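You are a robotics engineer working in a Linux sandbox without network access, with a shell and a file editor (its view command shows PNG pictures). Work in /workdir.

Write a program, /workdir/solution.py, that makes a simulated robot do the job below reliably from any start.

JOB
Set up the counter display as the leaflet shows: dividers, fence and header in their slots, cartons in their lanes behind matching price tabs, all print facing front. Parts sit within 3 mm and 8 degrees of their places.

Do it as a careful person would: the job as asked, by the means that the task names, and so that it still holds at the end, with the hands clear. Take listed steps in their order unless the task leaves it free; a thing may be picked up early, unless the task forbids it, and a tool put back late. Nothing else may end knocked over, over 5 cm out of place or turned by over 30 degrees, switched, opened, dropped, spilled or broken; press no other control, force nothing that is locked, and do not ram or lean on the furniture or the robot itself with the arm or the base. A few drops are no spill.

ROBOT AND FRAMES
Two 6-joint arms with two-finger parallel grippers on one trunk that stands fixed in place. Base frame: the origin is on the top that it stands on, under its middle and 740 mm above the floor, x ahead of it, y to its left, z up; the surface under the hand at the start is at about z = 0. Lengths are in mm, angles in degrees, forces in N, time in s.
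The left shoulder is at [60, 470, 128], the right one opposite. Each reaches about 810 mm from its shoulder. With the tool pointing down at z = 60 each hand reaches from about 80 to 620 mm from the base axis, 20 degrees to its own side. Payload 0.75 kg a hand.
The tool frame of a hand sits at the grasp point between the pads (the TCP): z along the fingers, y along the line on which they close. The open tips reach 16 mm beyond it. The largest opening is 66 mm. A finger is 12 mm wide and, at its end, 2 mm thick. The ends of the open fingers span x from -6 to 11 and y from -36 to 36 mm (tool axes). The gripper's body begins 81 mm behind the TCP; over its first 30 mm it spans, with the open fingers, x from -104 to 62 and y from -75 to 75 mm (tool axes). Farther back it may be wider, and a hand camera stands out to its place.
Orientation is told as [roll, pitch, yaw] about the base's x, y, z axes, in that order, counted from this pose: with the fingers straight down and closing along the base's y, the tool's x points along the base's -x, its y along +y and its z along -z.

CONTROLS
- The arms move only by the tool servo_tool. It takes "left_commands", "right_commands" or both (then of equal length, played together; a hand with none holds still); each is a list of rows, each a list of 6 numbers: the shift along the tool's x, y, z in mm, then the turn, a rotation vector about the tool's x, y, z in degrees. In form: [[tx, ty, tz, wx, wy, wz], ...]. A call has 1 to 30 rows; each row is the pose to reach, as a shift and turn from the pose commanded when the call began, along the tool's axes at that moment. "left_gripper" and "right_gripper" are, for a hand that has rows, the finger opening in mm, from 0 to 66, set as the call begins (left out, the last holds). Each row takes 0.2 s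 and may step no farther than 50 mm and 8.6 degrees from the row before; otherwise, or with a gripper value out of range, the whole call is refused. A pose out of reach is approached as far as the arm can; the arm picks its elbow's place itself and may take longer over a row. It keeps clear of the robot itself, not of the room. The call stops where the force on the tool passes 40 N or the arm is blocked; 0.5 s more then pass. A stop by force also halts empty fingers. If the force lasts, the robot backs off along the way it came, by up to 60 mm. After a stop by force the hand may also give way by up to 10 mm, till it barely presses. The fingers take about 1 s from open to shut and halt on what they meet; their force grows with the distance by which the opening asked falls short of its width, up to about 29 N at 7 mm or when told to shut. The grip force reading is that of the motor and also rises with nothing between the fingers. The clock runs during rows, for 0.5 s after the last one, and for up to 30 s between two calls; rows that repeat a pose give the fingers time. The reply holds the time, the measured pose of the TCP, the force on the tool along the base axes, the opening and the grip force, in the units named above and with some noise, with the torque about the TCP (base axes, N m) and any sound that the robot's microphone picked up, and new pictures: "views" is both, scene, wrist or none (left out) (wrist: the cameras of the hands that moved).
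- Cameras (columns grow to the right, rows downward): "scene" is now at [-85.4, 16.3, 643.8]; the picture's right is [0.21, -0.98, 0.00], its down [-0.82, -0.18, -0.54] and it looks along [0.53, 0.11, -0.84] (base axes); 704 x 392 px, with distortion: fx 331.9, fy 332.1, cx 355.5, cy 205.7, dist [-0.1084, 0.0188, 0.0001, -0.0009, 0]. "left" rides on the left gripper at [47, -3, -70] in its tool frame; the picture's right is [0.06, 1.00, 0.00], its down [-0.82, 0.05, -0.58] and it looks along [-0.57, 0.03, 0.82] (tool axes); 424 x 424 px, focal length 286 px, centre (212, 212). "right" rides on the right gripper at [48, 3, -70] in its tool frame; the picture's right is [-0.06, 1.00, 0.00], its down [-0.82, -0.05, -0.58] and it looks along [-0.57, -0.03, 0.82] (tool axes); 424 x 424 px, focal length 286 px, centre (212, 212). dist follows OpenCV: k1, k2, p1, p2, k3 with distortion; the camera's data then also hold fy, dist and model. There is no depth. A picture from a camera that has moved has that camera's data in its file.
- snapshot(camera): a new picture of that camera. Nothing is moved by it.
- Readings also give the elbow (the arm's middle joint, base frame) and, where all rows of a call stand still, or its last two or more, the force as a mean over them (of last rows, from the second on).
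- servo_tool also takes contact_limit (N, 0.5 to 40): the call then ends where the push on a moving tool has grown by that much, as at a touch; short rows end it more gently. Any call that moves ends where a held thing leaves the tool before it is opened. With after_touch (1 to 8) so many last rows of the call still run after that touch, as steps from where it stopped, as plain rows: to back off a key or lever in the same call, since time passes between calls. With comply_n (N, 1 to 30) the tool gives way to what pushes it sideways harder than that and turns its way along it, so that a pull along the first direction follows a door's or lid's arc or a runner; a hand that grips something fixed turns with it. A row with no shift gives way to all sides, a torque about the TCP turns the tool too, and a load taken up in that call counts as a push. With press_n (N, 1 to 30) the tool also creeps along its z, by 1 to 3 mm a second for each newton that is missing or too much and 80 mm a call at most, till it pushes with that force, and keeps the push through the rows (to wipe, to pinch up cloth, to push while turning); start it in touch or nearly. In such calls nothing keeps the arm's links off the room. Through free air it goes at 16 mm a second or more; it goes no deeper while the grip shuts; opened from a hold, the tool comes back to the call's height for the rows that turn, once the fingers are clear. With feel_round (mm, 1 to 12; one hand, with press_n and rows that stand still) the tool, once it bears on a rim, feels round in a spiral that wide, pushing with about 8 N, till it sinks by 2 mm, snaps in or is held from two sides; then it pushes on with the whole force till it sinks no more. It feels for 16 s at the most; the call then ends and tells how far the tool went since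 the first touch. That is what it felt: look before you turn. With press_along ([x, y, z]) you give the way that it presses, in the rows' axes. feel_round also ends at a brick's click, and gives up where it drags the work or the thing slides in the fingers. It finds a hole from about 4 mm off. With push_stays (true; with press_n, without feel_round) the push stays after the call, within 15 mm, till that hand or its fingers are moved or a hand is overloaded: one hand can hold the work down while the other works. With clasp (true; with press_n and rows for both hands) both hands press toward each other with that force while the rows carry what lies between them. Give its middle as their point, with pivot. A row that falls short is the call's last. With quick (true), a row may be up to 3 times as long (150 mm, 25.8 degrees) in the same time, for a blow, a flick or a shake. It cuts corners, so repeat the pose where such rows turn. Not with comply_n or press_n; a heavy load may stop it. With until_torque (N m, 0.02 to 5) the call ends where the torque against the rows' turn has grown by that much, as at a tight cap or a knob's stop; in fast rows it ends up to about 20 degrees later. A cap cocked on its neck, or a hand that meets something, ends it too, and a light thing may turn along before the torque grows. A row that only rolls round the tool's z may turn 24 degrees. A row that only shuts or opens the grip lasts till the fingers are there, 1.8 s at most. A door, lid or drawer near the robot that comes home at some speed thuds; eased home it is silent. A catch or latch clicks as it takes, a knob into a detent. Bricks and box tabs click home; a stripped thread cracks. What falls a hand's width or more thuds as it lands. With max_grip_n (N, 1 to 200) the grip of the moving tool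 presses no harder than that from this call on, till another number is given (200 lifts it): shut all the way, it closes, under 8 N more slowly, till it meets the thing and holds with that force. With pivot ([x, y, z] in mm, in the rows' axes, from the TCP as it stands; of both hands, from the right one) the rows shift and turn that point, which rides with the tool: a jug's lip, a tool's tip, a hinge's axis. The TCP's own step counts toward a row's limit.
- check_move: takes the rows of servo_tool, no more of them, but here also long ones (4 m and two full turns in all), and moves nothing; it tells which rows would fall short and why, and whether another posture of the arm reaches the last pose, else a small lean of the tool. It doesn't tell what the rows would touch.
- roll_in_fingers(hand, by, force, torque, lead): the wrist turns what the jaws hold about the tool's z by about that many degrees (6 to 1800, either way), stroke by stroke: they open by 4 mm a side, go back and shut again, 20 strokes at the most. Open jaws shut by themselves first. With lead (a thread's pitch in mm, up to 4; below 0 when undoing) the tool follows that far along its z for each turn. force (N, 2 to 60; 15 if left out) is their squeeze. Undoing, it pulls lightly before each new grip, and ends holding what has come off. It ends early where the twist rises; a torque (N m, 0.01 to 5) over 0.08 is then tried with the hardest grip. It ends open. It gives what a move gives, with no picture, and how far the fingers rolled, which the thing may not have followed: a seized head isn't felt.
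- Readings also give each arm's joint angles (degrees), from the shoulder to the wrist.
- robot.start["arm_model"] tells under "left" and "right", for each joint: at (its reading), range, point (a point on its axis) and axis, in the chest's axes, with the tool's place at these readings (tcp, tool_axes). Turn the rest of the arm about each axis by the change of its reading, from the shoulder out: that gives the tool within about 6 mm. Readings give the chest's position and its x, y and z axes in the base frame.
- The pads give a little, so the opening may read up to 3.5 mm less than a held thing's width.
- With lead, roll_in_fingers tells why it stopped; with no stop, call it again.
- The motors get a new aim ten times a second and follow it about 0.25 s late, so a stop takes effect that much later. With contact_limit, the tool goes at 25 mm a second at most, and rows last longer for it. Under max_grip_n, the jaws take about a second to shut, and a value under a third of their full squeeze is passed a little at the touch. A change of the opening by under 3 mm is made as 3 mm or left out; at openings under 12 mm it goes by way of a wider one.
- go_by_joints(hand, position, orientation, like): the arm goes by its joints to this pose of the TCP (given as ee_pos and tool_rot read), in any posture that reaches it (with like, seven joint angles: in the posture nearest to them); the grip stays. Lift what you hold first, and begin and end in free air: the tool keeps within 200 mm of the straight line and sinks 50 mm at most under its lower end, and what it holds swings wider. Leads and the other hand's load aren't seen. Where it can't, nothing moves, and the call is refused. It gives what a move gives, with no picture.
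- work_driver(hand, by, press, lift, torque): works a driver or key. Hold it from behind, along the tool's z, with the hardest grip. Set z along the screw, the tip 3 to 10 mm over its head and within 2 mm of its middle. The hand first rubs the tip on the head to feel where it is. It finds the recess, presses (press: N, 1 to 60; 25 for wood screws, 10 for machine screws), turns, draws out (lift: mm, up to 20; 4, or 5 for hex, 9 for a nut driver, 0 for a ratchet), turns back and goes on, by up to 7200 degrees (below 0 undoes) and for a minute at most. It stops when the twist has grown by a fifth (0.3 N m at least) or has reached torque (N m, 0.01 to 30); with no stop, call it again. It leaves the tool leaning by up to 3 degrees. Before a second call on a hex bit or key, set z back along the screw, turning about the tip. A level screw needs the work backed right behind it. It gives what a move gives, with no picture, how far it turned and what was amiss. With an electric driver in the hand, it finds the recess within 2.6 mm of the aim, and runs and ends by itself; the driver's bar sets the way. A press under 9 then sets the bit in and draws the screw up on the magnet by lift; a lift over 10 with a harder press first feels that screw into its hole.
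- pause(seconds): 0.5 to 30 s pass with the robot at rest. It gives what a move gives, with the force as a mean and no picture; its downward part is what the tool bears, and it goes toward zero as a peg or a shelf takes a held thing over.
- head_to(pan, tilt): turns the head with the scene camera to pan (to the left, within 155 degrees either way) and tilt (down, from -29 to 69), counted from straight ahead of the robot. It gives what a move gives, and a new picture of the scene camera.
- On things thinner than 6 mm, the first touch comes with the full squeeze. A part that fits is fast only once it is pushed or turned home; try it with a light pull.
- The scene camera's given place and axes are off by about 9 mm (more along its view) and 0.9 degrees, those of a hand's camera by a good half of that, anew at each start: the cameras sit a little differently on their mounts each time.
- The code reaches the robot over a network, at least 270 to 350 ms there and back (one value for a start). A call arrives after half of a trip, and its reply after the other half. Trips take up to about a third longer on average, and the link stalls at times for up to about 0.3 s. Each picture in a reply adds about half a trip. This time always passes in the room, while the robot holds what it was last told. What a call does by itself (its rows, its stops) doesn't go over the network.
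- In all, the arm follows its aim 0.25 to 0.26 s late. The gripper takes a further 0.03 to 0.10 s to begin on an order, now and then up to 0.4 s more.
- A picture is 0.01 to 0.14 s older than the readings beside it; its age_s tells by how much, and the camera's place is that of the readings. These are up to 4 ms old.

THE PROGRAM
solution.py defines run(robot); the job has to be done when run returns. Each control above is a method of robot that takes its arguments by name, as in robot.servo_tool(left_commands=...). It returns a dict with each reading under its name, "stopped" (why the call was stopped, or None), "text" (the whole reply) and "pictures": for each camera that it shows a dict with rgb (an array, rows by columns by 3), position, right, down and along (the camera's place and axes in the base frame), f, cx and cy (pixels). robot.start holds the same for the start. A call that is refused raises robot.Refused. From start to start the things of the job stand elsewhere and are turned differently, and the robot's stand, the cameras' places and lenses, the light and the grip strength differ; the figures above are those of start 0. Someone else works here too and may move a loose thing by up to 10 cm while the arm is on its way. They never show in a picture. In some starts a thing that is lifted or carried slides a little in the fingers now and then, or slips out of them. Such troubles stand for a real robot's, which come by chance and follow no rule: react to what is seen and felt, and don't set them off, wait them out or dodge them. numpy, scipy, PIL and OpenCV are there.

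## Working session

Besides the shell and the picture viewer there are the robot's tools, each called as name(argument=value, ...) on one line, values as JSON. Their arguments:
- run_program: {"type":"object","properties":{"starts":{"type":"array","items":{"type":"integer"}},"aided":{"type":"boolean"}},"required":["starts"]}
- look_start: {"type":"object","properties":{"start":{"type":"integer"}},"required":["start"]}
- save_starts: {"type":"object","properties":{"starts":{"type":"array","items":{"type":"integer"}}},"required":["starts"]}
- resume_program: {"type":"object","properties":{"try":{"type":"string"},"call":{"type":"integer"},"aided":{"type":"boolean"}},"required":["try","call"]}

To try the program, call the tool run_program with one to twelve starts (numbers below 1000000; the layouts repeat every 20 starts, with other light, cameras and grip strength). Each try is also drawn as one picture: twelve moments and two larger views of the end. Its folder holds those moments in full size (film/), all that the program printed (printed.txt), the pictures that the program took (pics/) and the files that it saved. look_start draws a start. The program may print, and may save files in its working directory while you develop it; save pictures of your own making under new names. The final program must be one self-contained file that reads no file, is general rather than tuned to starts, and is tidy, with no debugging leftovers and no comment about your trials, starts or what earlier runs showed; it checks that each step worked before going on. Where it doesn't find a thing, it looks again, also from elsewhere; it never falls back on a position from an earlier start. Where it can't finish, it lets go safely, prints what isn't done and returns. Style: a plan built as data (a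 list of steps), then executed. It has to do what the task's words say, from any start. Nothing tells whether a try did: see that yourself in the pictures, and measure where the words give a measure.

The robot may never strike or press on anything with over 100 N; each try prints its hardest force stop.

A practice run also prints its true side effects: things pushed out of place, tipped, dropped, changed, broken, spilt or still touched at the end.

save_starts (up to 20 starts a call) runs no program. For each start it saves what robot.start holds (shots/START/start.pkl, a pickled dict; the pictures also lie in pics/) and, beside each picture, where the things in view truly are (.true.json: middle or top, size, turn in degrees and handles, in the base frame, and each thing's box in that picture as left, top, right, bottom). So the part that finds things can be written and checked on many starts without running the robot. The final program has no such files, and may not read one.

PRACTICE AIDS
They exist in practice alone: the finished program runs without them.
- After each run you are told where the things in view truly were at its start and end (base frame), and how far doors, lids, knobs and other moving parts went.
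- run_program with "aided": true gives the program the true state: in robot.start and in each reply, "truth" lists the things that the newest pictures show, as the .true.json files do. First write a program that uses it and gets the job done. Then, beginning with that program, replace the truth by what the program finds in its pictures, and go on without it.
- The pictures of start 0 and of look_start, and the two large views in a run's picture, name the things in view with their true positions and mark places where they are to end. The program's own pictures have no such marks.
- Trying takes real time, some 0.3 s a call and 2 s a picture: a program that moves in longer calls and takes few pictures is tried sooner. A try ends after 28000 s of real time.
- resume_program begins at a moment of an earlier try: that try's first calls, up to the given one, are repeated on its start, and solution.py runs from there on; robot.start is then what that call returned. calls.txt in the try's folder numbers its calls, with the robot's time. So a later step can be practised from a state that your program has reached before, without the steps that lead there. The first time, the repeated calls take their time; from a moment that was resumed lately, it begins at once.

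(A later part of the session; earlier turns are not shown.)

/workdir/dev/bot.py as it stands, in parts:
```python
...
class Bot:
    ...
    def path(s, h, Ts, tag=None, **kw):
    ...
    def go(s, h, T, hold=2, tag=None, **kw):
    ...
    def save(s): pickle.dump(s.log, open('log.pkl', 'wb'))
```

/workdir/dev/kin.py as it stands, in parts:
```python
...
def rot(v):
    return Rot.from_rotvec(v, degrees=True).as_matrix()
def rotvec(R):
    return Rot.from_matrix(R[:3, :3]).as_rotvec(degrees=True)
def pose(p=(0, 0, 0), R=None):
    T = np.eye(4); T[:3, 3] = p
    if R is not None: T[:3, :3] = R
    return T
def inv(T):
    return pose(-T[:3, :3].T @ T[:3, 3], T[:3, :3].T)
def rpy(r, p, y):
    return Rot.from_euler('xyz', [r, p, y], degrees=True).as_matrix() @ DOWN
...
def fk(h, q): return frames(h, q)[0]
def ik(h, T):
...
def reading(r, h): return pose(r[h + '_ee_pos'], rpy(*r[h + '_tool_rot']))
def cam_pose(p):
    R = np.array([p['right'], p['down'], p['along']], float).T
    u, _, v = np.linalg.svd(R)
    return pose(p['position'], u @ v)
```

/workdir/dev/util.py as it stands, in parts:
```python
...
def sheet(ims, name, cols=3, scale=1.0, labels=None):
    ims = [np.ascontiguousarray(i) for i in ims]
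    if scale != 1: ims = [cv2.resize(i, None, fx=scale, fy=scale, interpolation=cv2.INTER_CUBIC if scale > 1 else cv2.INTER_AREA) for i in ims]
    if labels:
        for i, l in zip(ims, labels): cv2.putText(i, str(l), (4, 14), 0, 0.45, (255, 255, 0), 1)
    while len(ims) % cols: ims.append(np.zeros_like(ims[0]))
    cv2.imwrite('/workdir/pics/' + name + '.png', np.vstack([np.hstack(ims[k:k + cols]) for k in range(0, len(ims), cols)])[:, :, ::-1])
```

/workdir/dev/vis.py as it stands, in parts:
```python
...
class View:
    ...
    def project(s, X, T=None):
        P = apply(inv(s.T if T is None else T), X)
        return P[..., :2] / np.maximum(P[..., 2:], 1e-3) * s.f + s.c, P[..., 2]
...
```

```bash
cd /workdir; python -c "
import sys; sys.path.insert(0,'dev')
from bot import *; from vis import *
P=pickle.load(open('dev/poses1.pkl','rb')); L=pickle.load(open('runs/004_start0/log.pkl','rb'))
M={'right':pose([47.4,3,-69.8],rot([-26.93,-28.5,90.2])),'left':pose([47.4,-3,-69.8],rot([-28.17,-26.4,83.62]))}
ref=None
for run,i,tag,h,q,T in P:
    if run!='004' or h!='right' or tag not in('base','step','gap'): continue
    r=L[i][3]; A=reading(r,h); C=cam_pose(r['pictures'][h])@inv(M[h]); V=T@inv(M[h]); K=L[i][2]
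    if ref is None: ref=[A,C,V,K]
    f=lambda X,Y:np.r_[(inv(Y)@X)[:3,3],rotvec(inv(Y)@X)]
    print(i,tag,'cmd',f(K,ref[3]),'read',f(A,ref[0]),'cam-read',f(C,A),'vis-cam',f(V,ref[2])-f(C,ref[1]))
L=pickle.load(open('runs/005_start21/log.pkl','rb'))
for i in range(2,50):
    r=L[i][3]; j=np.array(r['right_joint angles']); print(i,j,ik('right',reading(r,'right')),r['right_elbow'])
" | cut -c1-230
```

```text
5 base cmd [0. 0. 0. 0. 0. 0.] read [0. 0. 0. 0. 0. 0.] cam-read [-0.5   0.07  0.18 -0.04  0.04  0.01] vis-cam [0. 0. 0. 0. 0. 0.]
6 step cmd [ 4.08 -0.74  4.06  0.74  0.59  0.02] read [ 2.52 -1.21  4.19  0.4   0.3   0.1 ] cam-read [-0.42  0.09  0.04 -0.   -0.03 -0.04] vis-cam [ 0.28  0.29 -0.61  0.05  0.02 -0.  ]
7 step cmd [ 8.16 -1.55  8.07  1.48  1.18  0.05] read [ 5.82 -1.01  6.38  0.9   0.8   0.1 ] cam-read [-0.25 -0.01  0.06 -0.02  0.02 -0.02] vis-cam [ 0.08  0.31 -0.41  0.02  0.02 -0.04]
8 step cmd [12.23 -2.42 12.02  2.24  1.76  0.08] read [ 9.14 -1.72 10.66  1.8   1.4   0.18] cam-read [-0.15  0.07  0.25  0.01 -0.02 -0.01] vis-cam [-0.05  0.44 -0.54 -0.03  0.09 -0.03]
9 step cmd [16.31 -3.35 15.93  2.99  2.33  0.11] read [12.55 -2.03 14.25  2.2   1.9   0.27] cam-read [-0.37 -0.05  0.03 -0.02  0.02 -0.02] vis-cam [ 0.26  0.79 -0.51 -0.1   0.01 -0.06]
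10 step cmd [20.38 -4.34 19.78  3.76  2.89  0.14] read [17.17 -2.63 18.23  2.89  2.41  0.25] cam-read [-0.08 -0.03  0.06 -0.05 -0.   -0.05] vis-cam [ 0.04  1.   -0.14 -0.03  0.05 -0.07]
11 step cmd [24.45 -5.4  23.58  4.53  3.44  0.17] read [20.59 -3.74 22.72  3.69  3.01  0.21] cam-read [-0.1  -0.07  0.39  0.   -0.04 -0.02] vis-cam [ 0.46  1.37  0.04 -0.07  0.04 -0.07]
12 step cmd [20.38 -4.34 19.78  3.76  2.89  0.14] read [20.39 -3.65 23.12  3.69  2.91  0.22] cam-read [-0.2  -0.04  0.32 -0.02 -0.02 -0.04] vis-cam [ 0.46  1.32  0.08 -0.09  0.07 -0.09]
13 step cmd [16.31 -3.35 15.93  2.99  2.33  0.11] read [17.19 -4.15 23.33  3.59  2.51  0.23] cam-read [-0.28  0.12  0.43 -0.04 -0.01 -0.05] vis-cam [ 0.23  1.11 -0.22 -0.06  0.1  -0.07]
14 step cmd [12.23 -2.42 12.02  2.24  1.76  0.08] read [12.49 -4.66 22.64  3.4   2.11  0.24] cam-read [-0.46  0.   -0.06 -0.01 -0.01 -0.04] vis-cam [ 0.55  0.95 -0.05 -0.05  0.11 -0.06]
15 step cmd [ 8.16 -1.55  8.07  1.48  1.18  0.05] read [ 9.28 -3.96 22.25  2.8   1.91  0.26] cam-read [-0.51  0.11 -0.06  0.01 -0.01 -0.06] vis-cam [ 0.36  0.93 -0.15 -0.04  0.09 -0.08]
16 step cmd [ 4.08 -0.74  4.06  0.74  0.59  0.02] read [ 4.48 -3.26 20.67  2.4   1.4   0.18] cam-read [-0.41 -0.06  0.11 -0.01  0.01  0.01] vis-cam [ 0.5   0.45 -0.37 -0.04  0.12 -0.08]
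17 step cmd [ 0.  0. -0.  0.  0.  0.] read [-0.34 -2.06 15.69  1.7   0.7   0.09] cam-read [-0.39 -0.17  0.02 -0.05  0.    0.01] vis-cam [ 0.41  0.29 -0.53 -0.02  0.1  -0.02]
18 step cmd [-4.08  0.68 -4.11 -0.73 -0.6  -0.02] read [-4.15 -0.95 12.91  0.9   0.    0.1 ] cam-read [-0.48 -0.02  0.05 -0.04  0.06 -0.09] vis-cam [ 0.33 -0.07 -0.72  0.01  0.09 -0.02]
19 step cmd [-8.15  1.29 -8.27 -1.46 -1.21 -0.04] read [-8.67 -1.35  9.23  0.3  -0.4   0.1 ] cam-read [-0.21  0.16  0.21 -0.02  0.01 -0.08] vis-cam [ 0.07 -0.57 -0.78  0.    0.1  -0.03]
20 step cmd [-12.22   1.83 -12.48  -2.18  -1.83  -0.06] read [-12.99   0.06   3.95  -0.8   -1.1    0.09] cam-read [-0.56  0.09  0.37 -0.05  0.   -0.03] vis-cam [-0.02 -0.68 -0.86  0.04  0.03 -0.05]
21 step cmd [-16.28   2.31 -16.74  -2.89  -2.45  -0.08] read [-16.29   0.27   1.86  -1.1   -1.6    0.08] cam-read [-0.07 -0.07  0.03 -0.01  0.   -0.04] vis-cam [-0.04 -0.57 -0.69  0.1   0.03  0.02]
22 step cmd [-20.33   2.72 -21.05  -3.6   -3.09  -0.1 ] read [-20.62   1.18  -4.32  -2.1   -2.5    0.05] cam-read [-0.35  0.01  0.23  0.01  0.07 -0.03] vis-cam [-0.12 -0.86 -0.79  0.15 -0.01  0.09]
23 step cmd [-24.38   3.06 -25.41  -4.3   -3.73  -0.12] read [-25.13   1.29  -8.81  -2.8   -2.9   -0.08] cam-read [-0.4   0.22  0.13 -0.04  0.01 -0.04] vis-cam [-0.15 -1.26 -0.96  0.19 -0.03  0.07]
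24 step cmd [-20.33   2.72 -21.05  -3.6   -3.09  -0.1 ] read [-24.64   1.59  -9.31  -2.9   -2.8   -0.08] cam-read [-0.24 -0.07  0.13 -0.04  0.04 -0.03] vis-cam [-0.37 -1.04 -0.94  0.17 -0.04  0.07]
25 step cmd [-16.28   2.31 -16.74  -2.89  -2.45  -0.08] read [-20.64   1.9   -9.42  -2.7   -2.4   -0.06] cam-read [-0.32  0.04  0.15  0.01 -0.01 -0.05] vis-cam [-0.14 -1.04 -0.93  0.17 -0.04  0.09]
26 step cmd [-12.22   1.83 -12.48  -2.18  -1.83  -0.06] read [-16.43   1.8   -8.34  -2.3   -2.     0.05] cam-read [-0.56  0.    0.4  -0.03 -0.02 -0.04] vis-cam [ 0.06 -0.92 -1.22  0.07 -0.08 -0.  ]
27 step cmd [-8.15  1.29 -8.27 -1.46 -1.21 -0.04] read [-12.33   0.9   -6.75  -1.9   -1.4    0.07] cam-read [-0.45  0.05  0.41  0.01 -0.02 -0.03] vis-cam [-0.04 -0.86 -0.96  0.08 -0.08  0.  ]
28 step cmd [-4.08  0.68 -4.11 -0.73 -0.6  -0.02] read [-8.12  0.7  -4.47 -1.6  -0.9   0.08] cam-read [-0.16  0.17  0.03  0.03 -0.02 -0.02] vis-cam [-0.07 -0.53 -0.53  0.06 -0.05  0.02]
29 step cmd [ 0.  0. -0.  0.  0. -0.] read [-3.6   0.4  -0.59 -0.8  -0.4   0.1 ] cam-read [-0.63  0.06  0.65 -0.04 -0.   -0.01] vis-cam [ 0.24 -0.27 -0.9   0.05 -0.05  0.  ]
2 [62.9 26.   0.  72.9  0.  80.5 62.5] [62.87 25.81 73.09  0.01 80.42 62.57] [143.8, -305.0, 372.0]
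3 [62.9 26.   0.  73.   0.  80.4 62.5] [62.89 25.86 73.09 -0.04 80.47 62.6 ] [143.8, -305.0, 372.0]
4 [62.9 26.   0.  73.   0.  80.4 62.5] [62.9  25.92 73.13 -0.04 80.37 62.61] [144.0, -305.1, 371.0]
5 [62.9 26.   0.  73.1  0.  80.4 62.5] [62.92 25.98 73.11 -0.08 80.42 62.63] [144.0, -305.1, 371.0]
6 [62.9 26.1  0.  73.1  0.  80.4 62.5] [62.88 25.98 73.17  0.01 80.4  62.58] [144.0, -305.1, 371.0]
7 [62.9 26.1  0.  73.1  0.  80.4 62.5] [62.88 25.97 73.24  0.01 80.34 62.57] [145.0, -304.7, 370.9]
8 [62.9 26.1  0.  73.2  0.  80.4 62.5] [62.9  26.01 73.19 -0.04 80.43 62.61] [145.0, -304.7, 370.9]
9 [62.9 26.1  0.  73.4  0.  80.1 62.6] [62.89 26.02 73.43 -0.04 80.19 62.59] [145.0, -304.7, 370.9]
10 [62.9 26.1  0.  73.4  0.1 80.1 62.9] [62.89 26.03 73.48  0.05 80.18 62.99] [145.0, -304.7, 370.9]
11 [62.9 26.3  0.  73.5  0.1 80.4 63. ] [62.89 26.21 73.59 -0.   80.43 62.99] [145.1, -304.0, 369.9]
12 [62.9 26.4  0.  73.6  0.1 80.4 63. ] [62.88 26.25 73.66  0.04 80.45 62.98] [145.1, -304.0, 369.9]
13 [63.  26.7  0.  73.6  0.1 80.6 63.1] [62.96 26.53 73.69  0.04 80.58 63.15] [145.0, -302.9, 368.9]
14 [63.  26.7  0.  73.8  0.1 80.6 63.1] [63.03 26.63 73.74  0.04 80.66 63.22] [145.0, -302.9, 368.9]
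15 [63.1 26.7  0.  74.   0.2 80.5 63.2] [63.05 26.61 74.07  0.18 80.53 63.21] [145.0, -302.0, 368.9]
16 [63.1 27.   0.  74.1  0.2 80.7 63.2] [63.17 26.88 74.17  0.13 80.7  63.33] [145.1, -301.1, 368.0]
17 [63.3 27.1  0.  74.1  0.2 80.7 63.4] [63.28 26.93 74.15  0.23 80.7  63.43] [145.1, -301.1, 368.0]
18 [63.3 27.4  0.  74.2  0.2 80.9 63.4] [63.34 27.3  74.25  0.14 80.87 63.5 ] [146.0, -299.0, 366.9]
19 [63.4 27.4  0.  74.2  0.3 80.9 63.5] [63.41 27.28 74.33  0.23 80.86 63.54] [146.0, -299.0, 366.9]
20 [63.4 27.4  0.  74.7  0.4 80.7 63.5] [63.39 27.35 74.74  0.37 80.77 63.49] [146.0, -299.0, 366.9]
21 [63.4 27.5  0.  74.7  0.5 80.7 63.5] [63.38 27.37 74.86  0.46 80.67 63.46] [146.0, -299.0, 366.9]
22 [63.5 27.8  0.  74.7  0.4 81.1 63.6] [63.47 27.76 74.74  0.43 81.16 63.64] [146.0, -297.9, 366.1]
23 [63.5 27.9  0.  74.7  0.5 81.1 63.6] [63.56 27.77 74.82  0.43 81.07 63.73] [145.9, -297.0, 365.1]
24 [63.5 27.9  0.  75.1  0.6 81.  63.6] [63.55 27.76 75.21  0.52 80.97 63.68] [145.9, -297.0, 365.1]
25 [63.7 27.9  0.  75.4  0.6 80.8 63.7] [63.69 27.76 75.5   0.58 80.8  63.81] [145.9, -297.0, 365.1]
26 [63.7 28.1  0.  75.4  0.6 81.2 63.8] [63.7  28.01 75.46  0.63 81.18 63.79] [146.1, -295.9, 365.1]
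27 [63.8 28.1  0.  75.4  0.6 81.2 63.9] [63.81 28.07 75.39  0.59 81.27 63.91] [145.9, -296.0, 364.0]
28 [63.9 28.4  0.  75.4  0.7 81.5 64. ] [63.86 28.33 75.51  0.66 81.47 64.02] [146.0, -294.9, 363.3]
29 [63.9 28.5  0.  75.4  0.7 81.5 64. ] [63.88 28.41 75.51  0.62 81.49 64.04] [146.1, -294.0, 362.9]
30 [63.9 28.6  0.  75.3  0.7 81.5 64. ] [63.89 28.48 75.35  0.62 81.58 64.05] [146.1, -294.0, 362.9]
31 [63.9 28.6  0.  75.3  0.7 81.4 64. ] [63.88 28.41 75.43  0.61 81.34 64.05] [146.1, -294.0, 362.9]
32 [63.9 28.6  0.  75.1  0.7 81.5 63.9] [63.85 28.51 75.11  0.6  81.57 63.93] [146.1, -294.0, 362.9]
33 [63.8 28.6  0.  75.1  0.6 81.  63.9] [63.85 28.47 75.12  0.54 81.01 63.86] [146.1, -294.0, 362.9]
34 [63.8 28.6  0.  75.1  0.6 81.  63.7] [63.76 28.49 75.04  0.54 81.07 63.77] [147.2, -294.0, 363.0]
35 [63.7 28.5  0.  75.1  0.4 80.8 63.7] [63.75 28.42 75.17  0.4  80.84 63.8 ] [146.9, -294.9, 363.0]
36 [63.7 28.5  0.  75.   0.4 80.8 63.7] [63.73 28.37 75.19  0.44 80.77 63.77] [146.9, -294.9, 363.0]
37 [63.7 28.5  0.  74.9  0.3 80.9 63.7] [63.75 28.39 74.94  0.25 80.92 63.73] [146.9, -294.9, 363.0]
38 [63.7 28.5  0.  74.9  0.3 80.6 63.6] [63.67 28.39 74.87  0.29 80.68 63.65] [146.9, -294.9, 363.0]
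39 [63.6 28.4  0.  74.8  0.3 80.6 63.5] [63.57 28.26 75.    0.33 80.59 63.55] [147.2, -295.0, 364.1]
40 [63.5 28.4  0.  74.8  0.3 80.6 63.4] [63.56 28.33 74.76  0.23 80.71 63.46] [147.2, -295.0, 364.1]
41 [63.4 28.4  0.  74.4  0.3 80.8 63.3] [63.43 28.27 74.52  0.31 80.83 63.32] [146.9, -296.1, 364.0]
42 [63.3 28.3  0.  74.3  0.3 80.8 63.1] [63.36 28.2  74.36  0.3  80.83 63.16] [146.9, -296.1, 364.0]
43 [63.3 28.2  0.  74.2  0.  80.8 63.1] [63.34 28.1  74.4  -0.06 80.72 63.22] [146.9, -296.1, 364.0]
44 [63.3 28.   0.  74.2  0.1 80.7 63.1] [63.34 27.88 74.3   0.03 80.64 63.11] [146.8, -297.0, 365.1]
45 [63.2 27.9  0.  73.8  0.2 80.5 63. ] [63.25 27.77 73.94  0.12 80.49 63.11] [147.1, -298.0, 365.0]
46 [63.1 27.7  0.  73.8  0.2 80.5 62.9] [63.15 27.6  73.89  0.12 80.48 63.01] [147.0, -298.9, 366.0]
47 [63.1 27.6  0.  73.7 -0.2 80.5 62.9] [63.11 27.55 73.79 -0.15 80.5  62.93] [147.0, -298.9, 366.0]
48 [63.1 27.6  0.  73.4 -0.2 80.5 62.9] [63.15 27.48 73.44 -0.19 80.55 62.98] [147.0, -298.9, 366.0]
49 [63.9 29.6  0.  70.6 -0.2 80.1 63.6] [63.86 29.54 70.7  -0.18 80.12 63.6 ] [148.0, -290.0, 359.0]
```

```bash
cd /workdir; cat > solution.py <<'EOF'
import sys; sys.path.insert(0, '/workdir/dev')
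from bot import *
DB = np.array([0.16, 0.7, 0.3, 0.08, 0.08, 0.08])
def run(robot):
    b = Bot(robot)
    b.go('left', pose([200, 400, 300], rpy(0, 0, 0)))
    h = 'right'; rng = np.random.default_rng(2)
    out = []
    for n in range(20):
        G = pose([290, -20, 70] + rng.uniform(-50, 50, 3) * [1, 1, 0], rpy(0, 0, 0)); g = ik(h, G)
        b.go(h, pose(G[:3, 3] + [0, 0, 15], G[:3, :3]), tag='away')
        c = np.array([0, -0.2, -0.2, 0, 0, 0.]); last = np.zeros(6); mode = n % 2
        qc = ik(h, b.cmd[h]); errs = []
        for it in range(9):
            T = reading(b.last, h); q = ik(h, T); e = g - q
            errs.append(np.r_[T[:3, 3] - G[:3, 3], rotvec(T @ inv(G))])
            s = np.sign(e) * (np.abs(e) > [0.025, 0.04, 0.04, 0.06, 0.06, 0.06])
            if mode == 0: new = np.where(s == 0, q + c, np.where(s == last, qc + e, g + c + 0.8 * DB * s))
            else: new = qc + e + (s - last) * DB * 0.6 * (s != 0) if it else g + c + DB * s
            last = s if mode == 0 else np.where(s == 0, last, s)
            k = 4 if it == 0 else 1
            b.path(h, [fk(h, qc + (new - qc) * (i + 1) / k) for i in range(k)], tag='fine%d' % mode); qc = new
        T = reading(b.last, h); q = ik(h, T)
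        errs.append(np.r_[T[:3, 3] - G[:3, 3], rotvec(T @ inv(G))])
        G2 = pose(T[:3, 3] - [0, 0, 4], T[:3, :3]); g2 = ik(h, G2); s = np.sign(g2 - q)
        lead = np.where(np.abs(g2 - q) > 0.05, c + DB * s, c)
        b.path(h, [fk(h, q + lead + (g2 - q) * i / 5) for i in range(6)], tag='down')
        T = reading(b.last, h)
        errs.append(np.r_[T[:3, 3] - G2[:3, 3], rotvec(T @ inv(G2))])
        out.append(errs)
    out = np.array(out)
    for m in (0, 1): print('mode', m); print(np.sqrt((out[m::2] ** 2).mean(0)))
    print(out[:, -1])
    b.save()
EOF
```

```text
(no output)
```

run_program(starts=[22])

```text
start 22: the program ran to its end; ended at 288 s after 221 calls; force stops 0; side effects: none; picture: runs/006_start22/film.png
truly, at the start (base frame, mm): lane divider middle [370.0, -215.0, 30.0], turned 0.0 degrees; lane divider middle [370.0, -270.0, 30.0], turned 0.0 degrees; lane divider middle [370.0, -325.0, 30.0], turned 0.0 degrees; lane divider middle [370.0, -380.0, 30.0], turned 0.0 degrees; front fence middle [245.0, -300.0, 30.0], turned -90.0 degrees; header panel middle [491.0, -330.0, 82.0], turned -90.0 degrees; orange price tab middle [240.0, 295.0, 28.0], turned -90.0 degrees; peg carton middle [312.0, 300.0, 41.0], turned -87.0 degrees; peg carton middle [312.0, 212.0, 41.0], turned -92.0 degrees; peg carton middle [312.0, 124.0, 41.0], turned -89.0 degrees; teal price tab middle [240.0, 210.0, 28.0], turned -90.0 degrees; straw carton middle [472.0, 300.0, 60.0], turned -92.0 degrees; straw carton middle [472.0, 212.0, 60.0], turned -89.0 degrees; purple price tab middle [240.0, 125.0, 28.0], turned -90.0 degrees; tea light carton middle [390.0, 300.0, 41.0], turned -89.0 degrees; tea light carton middle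 [390.0, 212.0, 41.0], turned -87.0 degrees
truly, at the end (base frame, mm): lane divider middle [370.0, -215.0, 30.0], turned 0.0 degrees; lane divider middle [370.0, -270.0, 30.0], turned 0.0 degrees; lane divider middle [370.0, -325.0, 30.0], turned 0.0 degrees; lane divider middle [370.0, -380.0, 30.0], turned 0.0 degrees; front fence middle [245.0, -300.0, 30.0], turned -90.0 degrees; header panel middle [491.0, -330.0, 82.0], turned -90.0 degrees; orange price tab middle [240.0, 295.0, 28.0], turned -90.0 degrees; peg carton middle [312.0, 300.0, 41.0], turned -87.0 degrees; peg carton middle [312.0, 212.0, 41.0], turned -92.0 degrees; peg carton middle [312.0, 124.0, 41.0], turned -89.0 degrees; teal price tab middle [240.0, 210.0, 28.0], turned -90.0 degrees; straw carton middle [472.0, 300.0, 60.0], turned -92.0 degrees; straw carton middle [472.0, 212.0, 60.0], turned -89.0 degrees; purple price tab middle [240.0, 125.0, 28.0], turned -90.0 degrees; tea light carton middle [390.0, 300.0, 41.0], turned -89.0 degrees; tea light carton middle [390.0, 212.0, 41.0], turned -87.0 degrees
mode 0
[[ 1.65  1.09 11.34  0.92  0.43  0.26]
 [ 0.71  1.25  2.59  0.33  0.14  0.09]
 [ 0.5   0.51  1.6   0.11  0.08  0.1 ]
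 [ 0.51  1.34  1.13  0.19  0.09  0.13]
 [ 0.65  0.78  1.4   0.13  0.18  0.06]
 [ 0.67  0.74  1.52  0.14  0.17  0.07]
 [ 0.75  0.71  0.96  0.16  0.15  0.12]
 [ 0.7   0.41  0.61  0.1   0.11  0.08]
 [ 0.55  0.79  1.26  0.11  0.13  0.09]
 [ 0.52  0.7   1.14  0.18  0.14  0.09]
 [ 0.64  0.41  0.85  0.25  0.16  0.03]]
mode 1
[[ 1.07  1.07 14.26  0.62  0.29  0.16]
 [ 0.5   0.92  0.66  0.16  0.15  0.07]
 [ 0.62  0.71  2.66  0.26  0.13  0.11]
 [ 0.44  0.67  2.08  0.22  0.16  0.17]
 [ 0.72  0.78  1.48  0.21  0.18  0.14]
 [ 0.53  0.66  2.03  0.14  0.16  0.17]
 [ 0.45  0.43  1.59  0.1   0.13  0.16]
 [ 0.43  0.85  1.01  0.25  0.15  0.14]
 [ 0.83  0.47  0.92  0.14  0.28  0.2 ]
 [ 0.46  0.57  1.55  0.17  0.19  0.1 ]
 [ 0.59  0.56  0.44  0.22  0.13  0.06]]
[[ 0.5  0.5  0.4  0.   0.1 -0. ]
 [ 1.   0.7  0.3 -0.  -0.2  0. ]
 [ 1.1  0.7  1.1 -0.  -0.2  0. ]
 [ 0.6  0.9  0.3 -0.  -0.2 -0.1]
 [ 0.8  0.5  0.5  0.  -0.2  0. ]
 [ 0.8  0.  -1.  -0.2 -0.1 -0.1]
 [ 0.1  0.3  0.3  0.   0.   0. ]
 [ 0.5 -0.1 -0.4 -0.4 -0.   0.1]
 [-0.2 -0.2 -2.  -0.6  0.  -0.1]
 [ 0.5  0.6 -0.1 -0.1 -0.1  0. ]
 [ 1.   0.2  0.1 -0.1 -0.2 -0. ]
 [-0.2  0.3  0.  -0.3  0.   0. ]
 [ 0.6  0.4 -0.7 -0.1 -0.1 -0. ]
 [ 0.5  0.   0.  -0.3 -0.1  0. ]
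 [-0.6  0.1 -0.6 -0.4  0.3  0. ]
 [-0.1  1.   0.5 -0.  -0.2 -0. ]
 [ 0.2  0.5  0.8  0.  -0.1  0. ]
 [ 0.8  0.4 -0.5 -0.2 -0.  -0. ]
 [ 0.4 -0.3 -0.1 -0.3 -0.1 -0. ]
 [-0.2  0.5  0.3 -0.2 -0.1 -0.1]]
```

```bash
cd /workdir; cat > dev/t9.py <<'EOF'
import sys; sys.path.insert(0,'dev')
from bot import *; from util import *; from vis import *
ims=[]
for s in range(20):
    d=pickle.load(open(f'shots/{s}/start.pkl','rb')); v=View(d['pictures']['scene'])
    X,Y=np.meshgrid(np.arange(800,0,-4.),np.arange(700,-700,-4.),indexing='ij')
    uv=v.project(np.dstack([X,Y,0*X]))[0]
    im=cv2.remap(v.rgb,uv.astype(np.float32),None,cv2.INTER_LINEAR)
    im=np.clip((im/255.)**0.7*255,0,255).astype(np.uint8)
    for x in (500,600): im[(800-x)//4,::3]=(0,255,0)
    ims.append(im)
sheet(ims,'a',4,1,list(range(20)))
EOF
python dev/t9.py
```

```text
(no output)
```

View /workdir/pics/a.png

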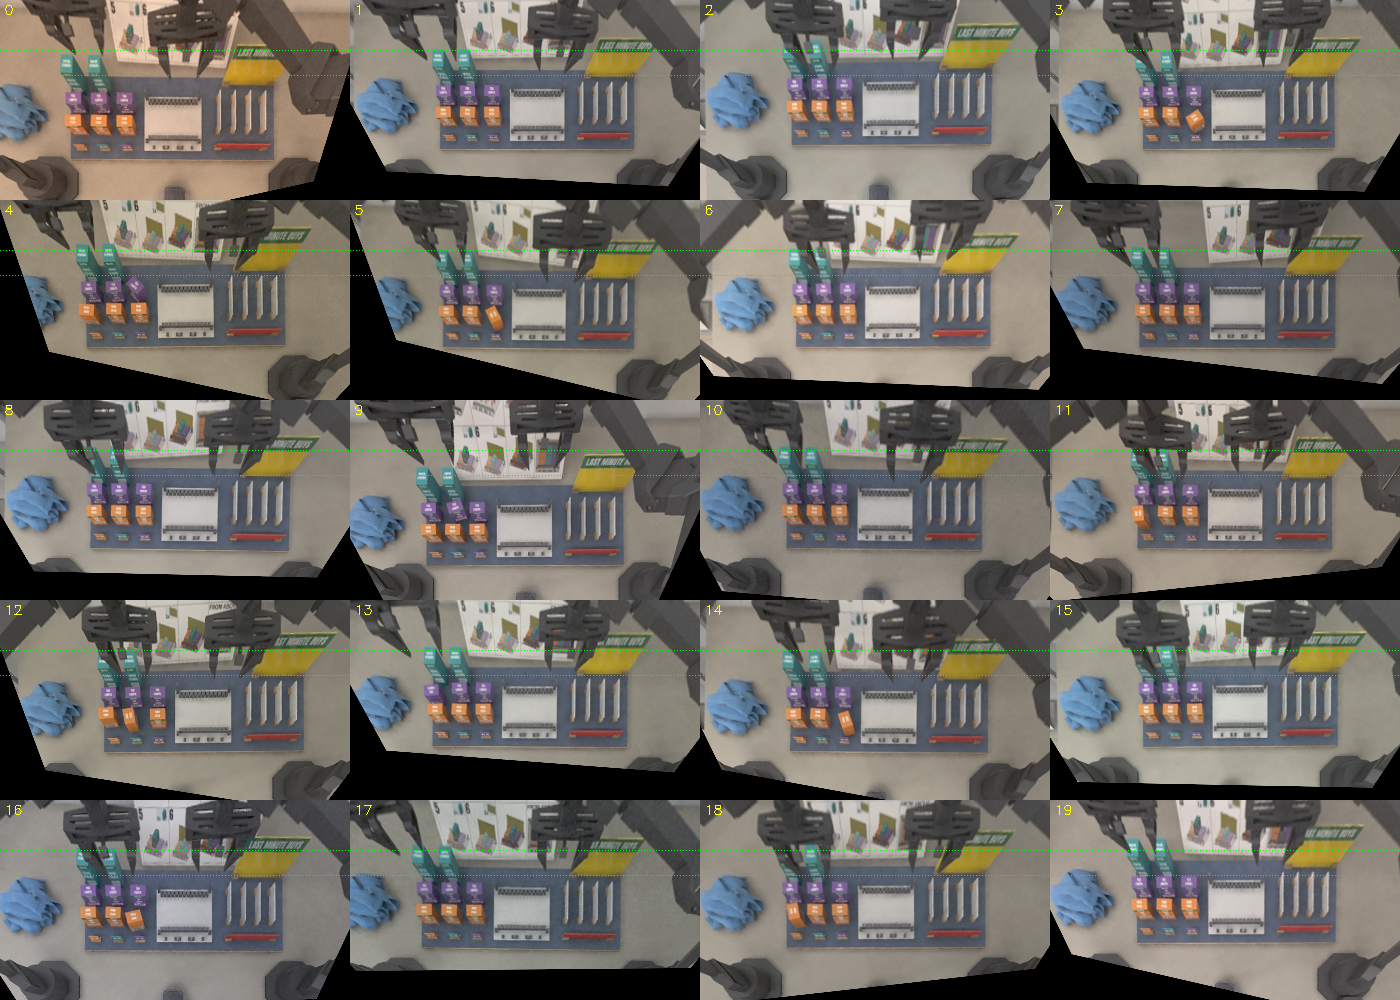

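```bash
cd /workdir; python -c "
import sys; sys.path.insert(0,'dev')
from bot import *; from util import *; from vis import *
L=pickle.load(open('runs/003_start0/log.pkl','rb'))
p=[r['pictures']['scene'] for t,h,c,r in L[1:] if 'scene' in r['pictures']][0]
v=View(p); pickle.dump(p,open('dev/scene003.pkl','wb')); print(v.T)
sheet([v.rgb],'b',1,2)
L=pickle.load(open('runs/004_start0/log.pkl','rb'))
G=[(h,r) for t,h,c,r in L if t=='gap']
sheet([np.clip((r['pictures'][h]['rgb']/255.)**0.55*255,0,255).astype(np.uint8) for h,r in G],'a',4,0.82,[(h,r[h+'_finger_gap']) for h,r in G])
"; python dev/t4.py | grep -v '^   [0-9]' | head -40
```

```text
[[  0.    -0.77   0.64 -74.7 ]
 [ -1.    -0.     0.     0.1 ]
 [ -0.    -0.64  -0.77 654.4 ]
 [  0.     0.     0.     1.  ]]
right 0 rms [0.71 0.66 0.44 0.13 0.14 0.13] [[ -0.18   0.45  -1.    -0.64   1.78  -1.52]
 [-11.7    1.19   2.75  -0.51   0.25  -1.49]
 [  0.     0.     0.     0.     0.     0.  ]
 [  0.     0.     0.     0.     0.     0.  ]]
right 1 rms [0.66 0.63 0.42 0.15 0.14 0.13] [[ -0.18   0.77  -0.71  -0.69   1.64  -1.52]
 [-11.55   1.06   1.98  -0.5    0.28  -1.49]
 [ -0.    -0.03  -0.05  -0.82  -0.33   0.  ]
 [  0.     0.     0.     0.     0.     0.  ]]
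right 2 rms [0.41 0.29 0.32 0.1  0.1  0.11] [[  0.12   0.51  -0.69  -0.99   1.42  -1.3 ]
 [-11.34   1.17   4.16  -0.44   0.12  -1.27]
 [ -0.    -0.03   0.09   0.02  -0.11   0.  ]
 [  3.26   0.51   2.28   0.32   0.42   0.12]]
left 0 rms [0.67 0.57 0.5  0.17 0.14 0.16] [[-2.25 -0.24  0.3   3.84 -2.05 -0.47]
 [-4.9  -2.92  2.13  0.16 -0.17 -0.48]
 [ 0.    0.    0.    0.    0.    0.  ]
 [ 0.    0.    0.    0.    0.    0.  ]]
left 1 rms [0.61 0.56 0.3  0.18 0.13 0.16] [[-2.26 -0.66 -0.99  3.87 -1.99 -0.48]
 [-4.93 -3.03  2.68  0.18 -0.15 -0.49]
 [-0.    0.04  0.32  0.37 -0.13  0.  ]
 [ 0.    0.    0.    0.    0.    0.  ]]
left 2 rms [0.2  0.34 0.21 0.11 0.09 0.16] [[-0.74 -0.18 -0.98  3.72 -2.1  -0.1 ]
 [-5.08 -2.91  0.92  0.21  0.03 -0.1 ]
 [-0.   -0.02  0.2  -0.07 -0.06 -0.  ]
 [-6.84 -0.71 -0.1   0.56  0.06 -0.73]]
```

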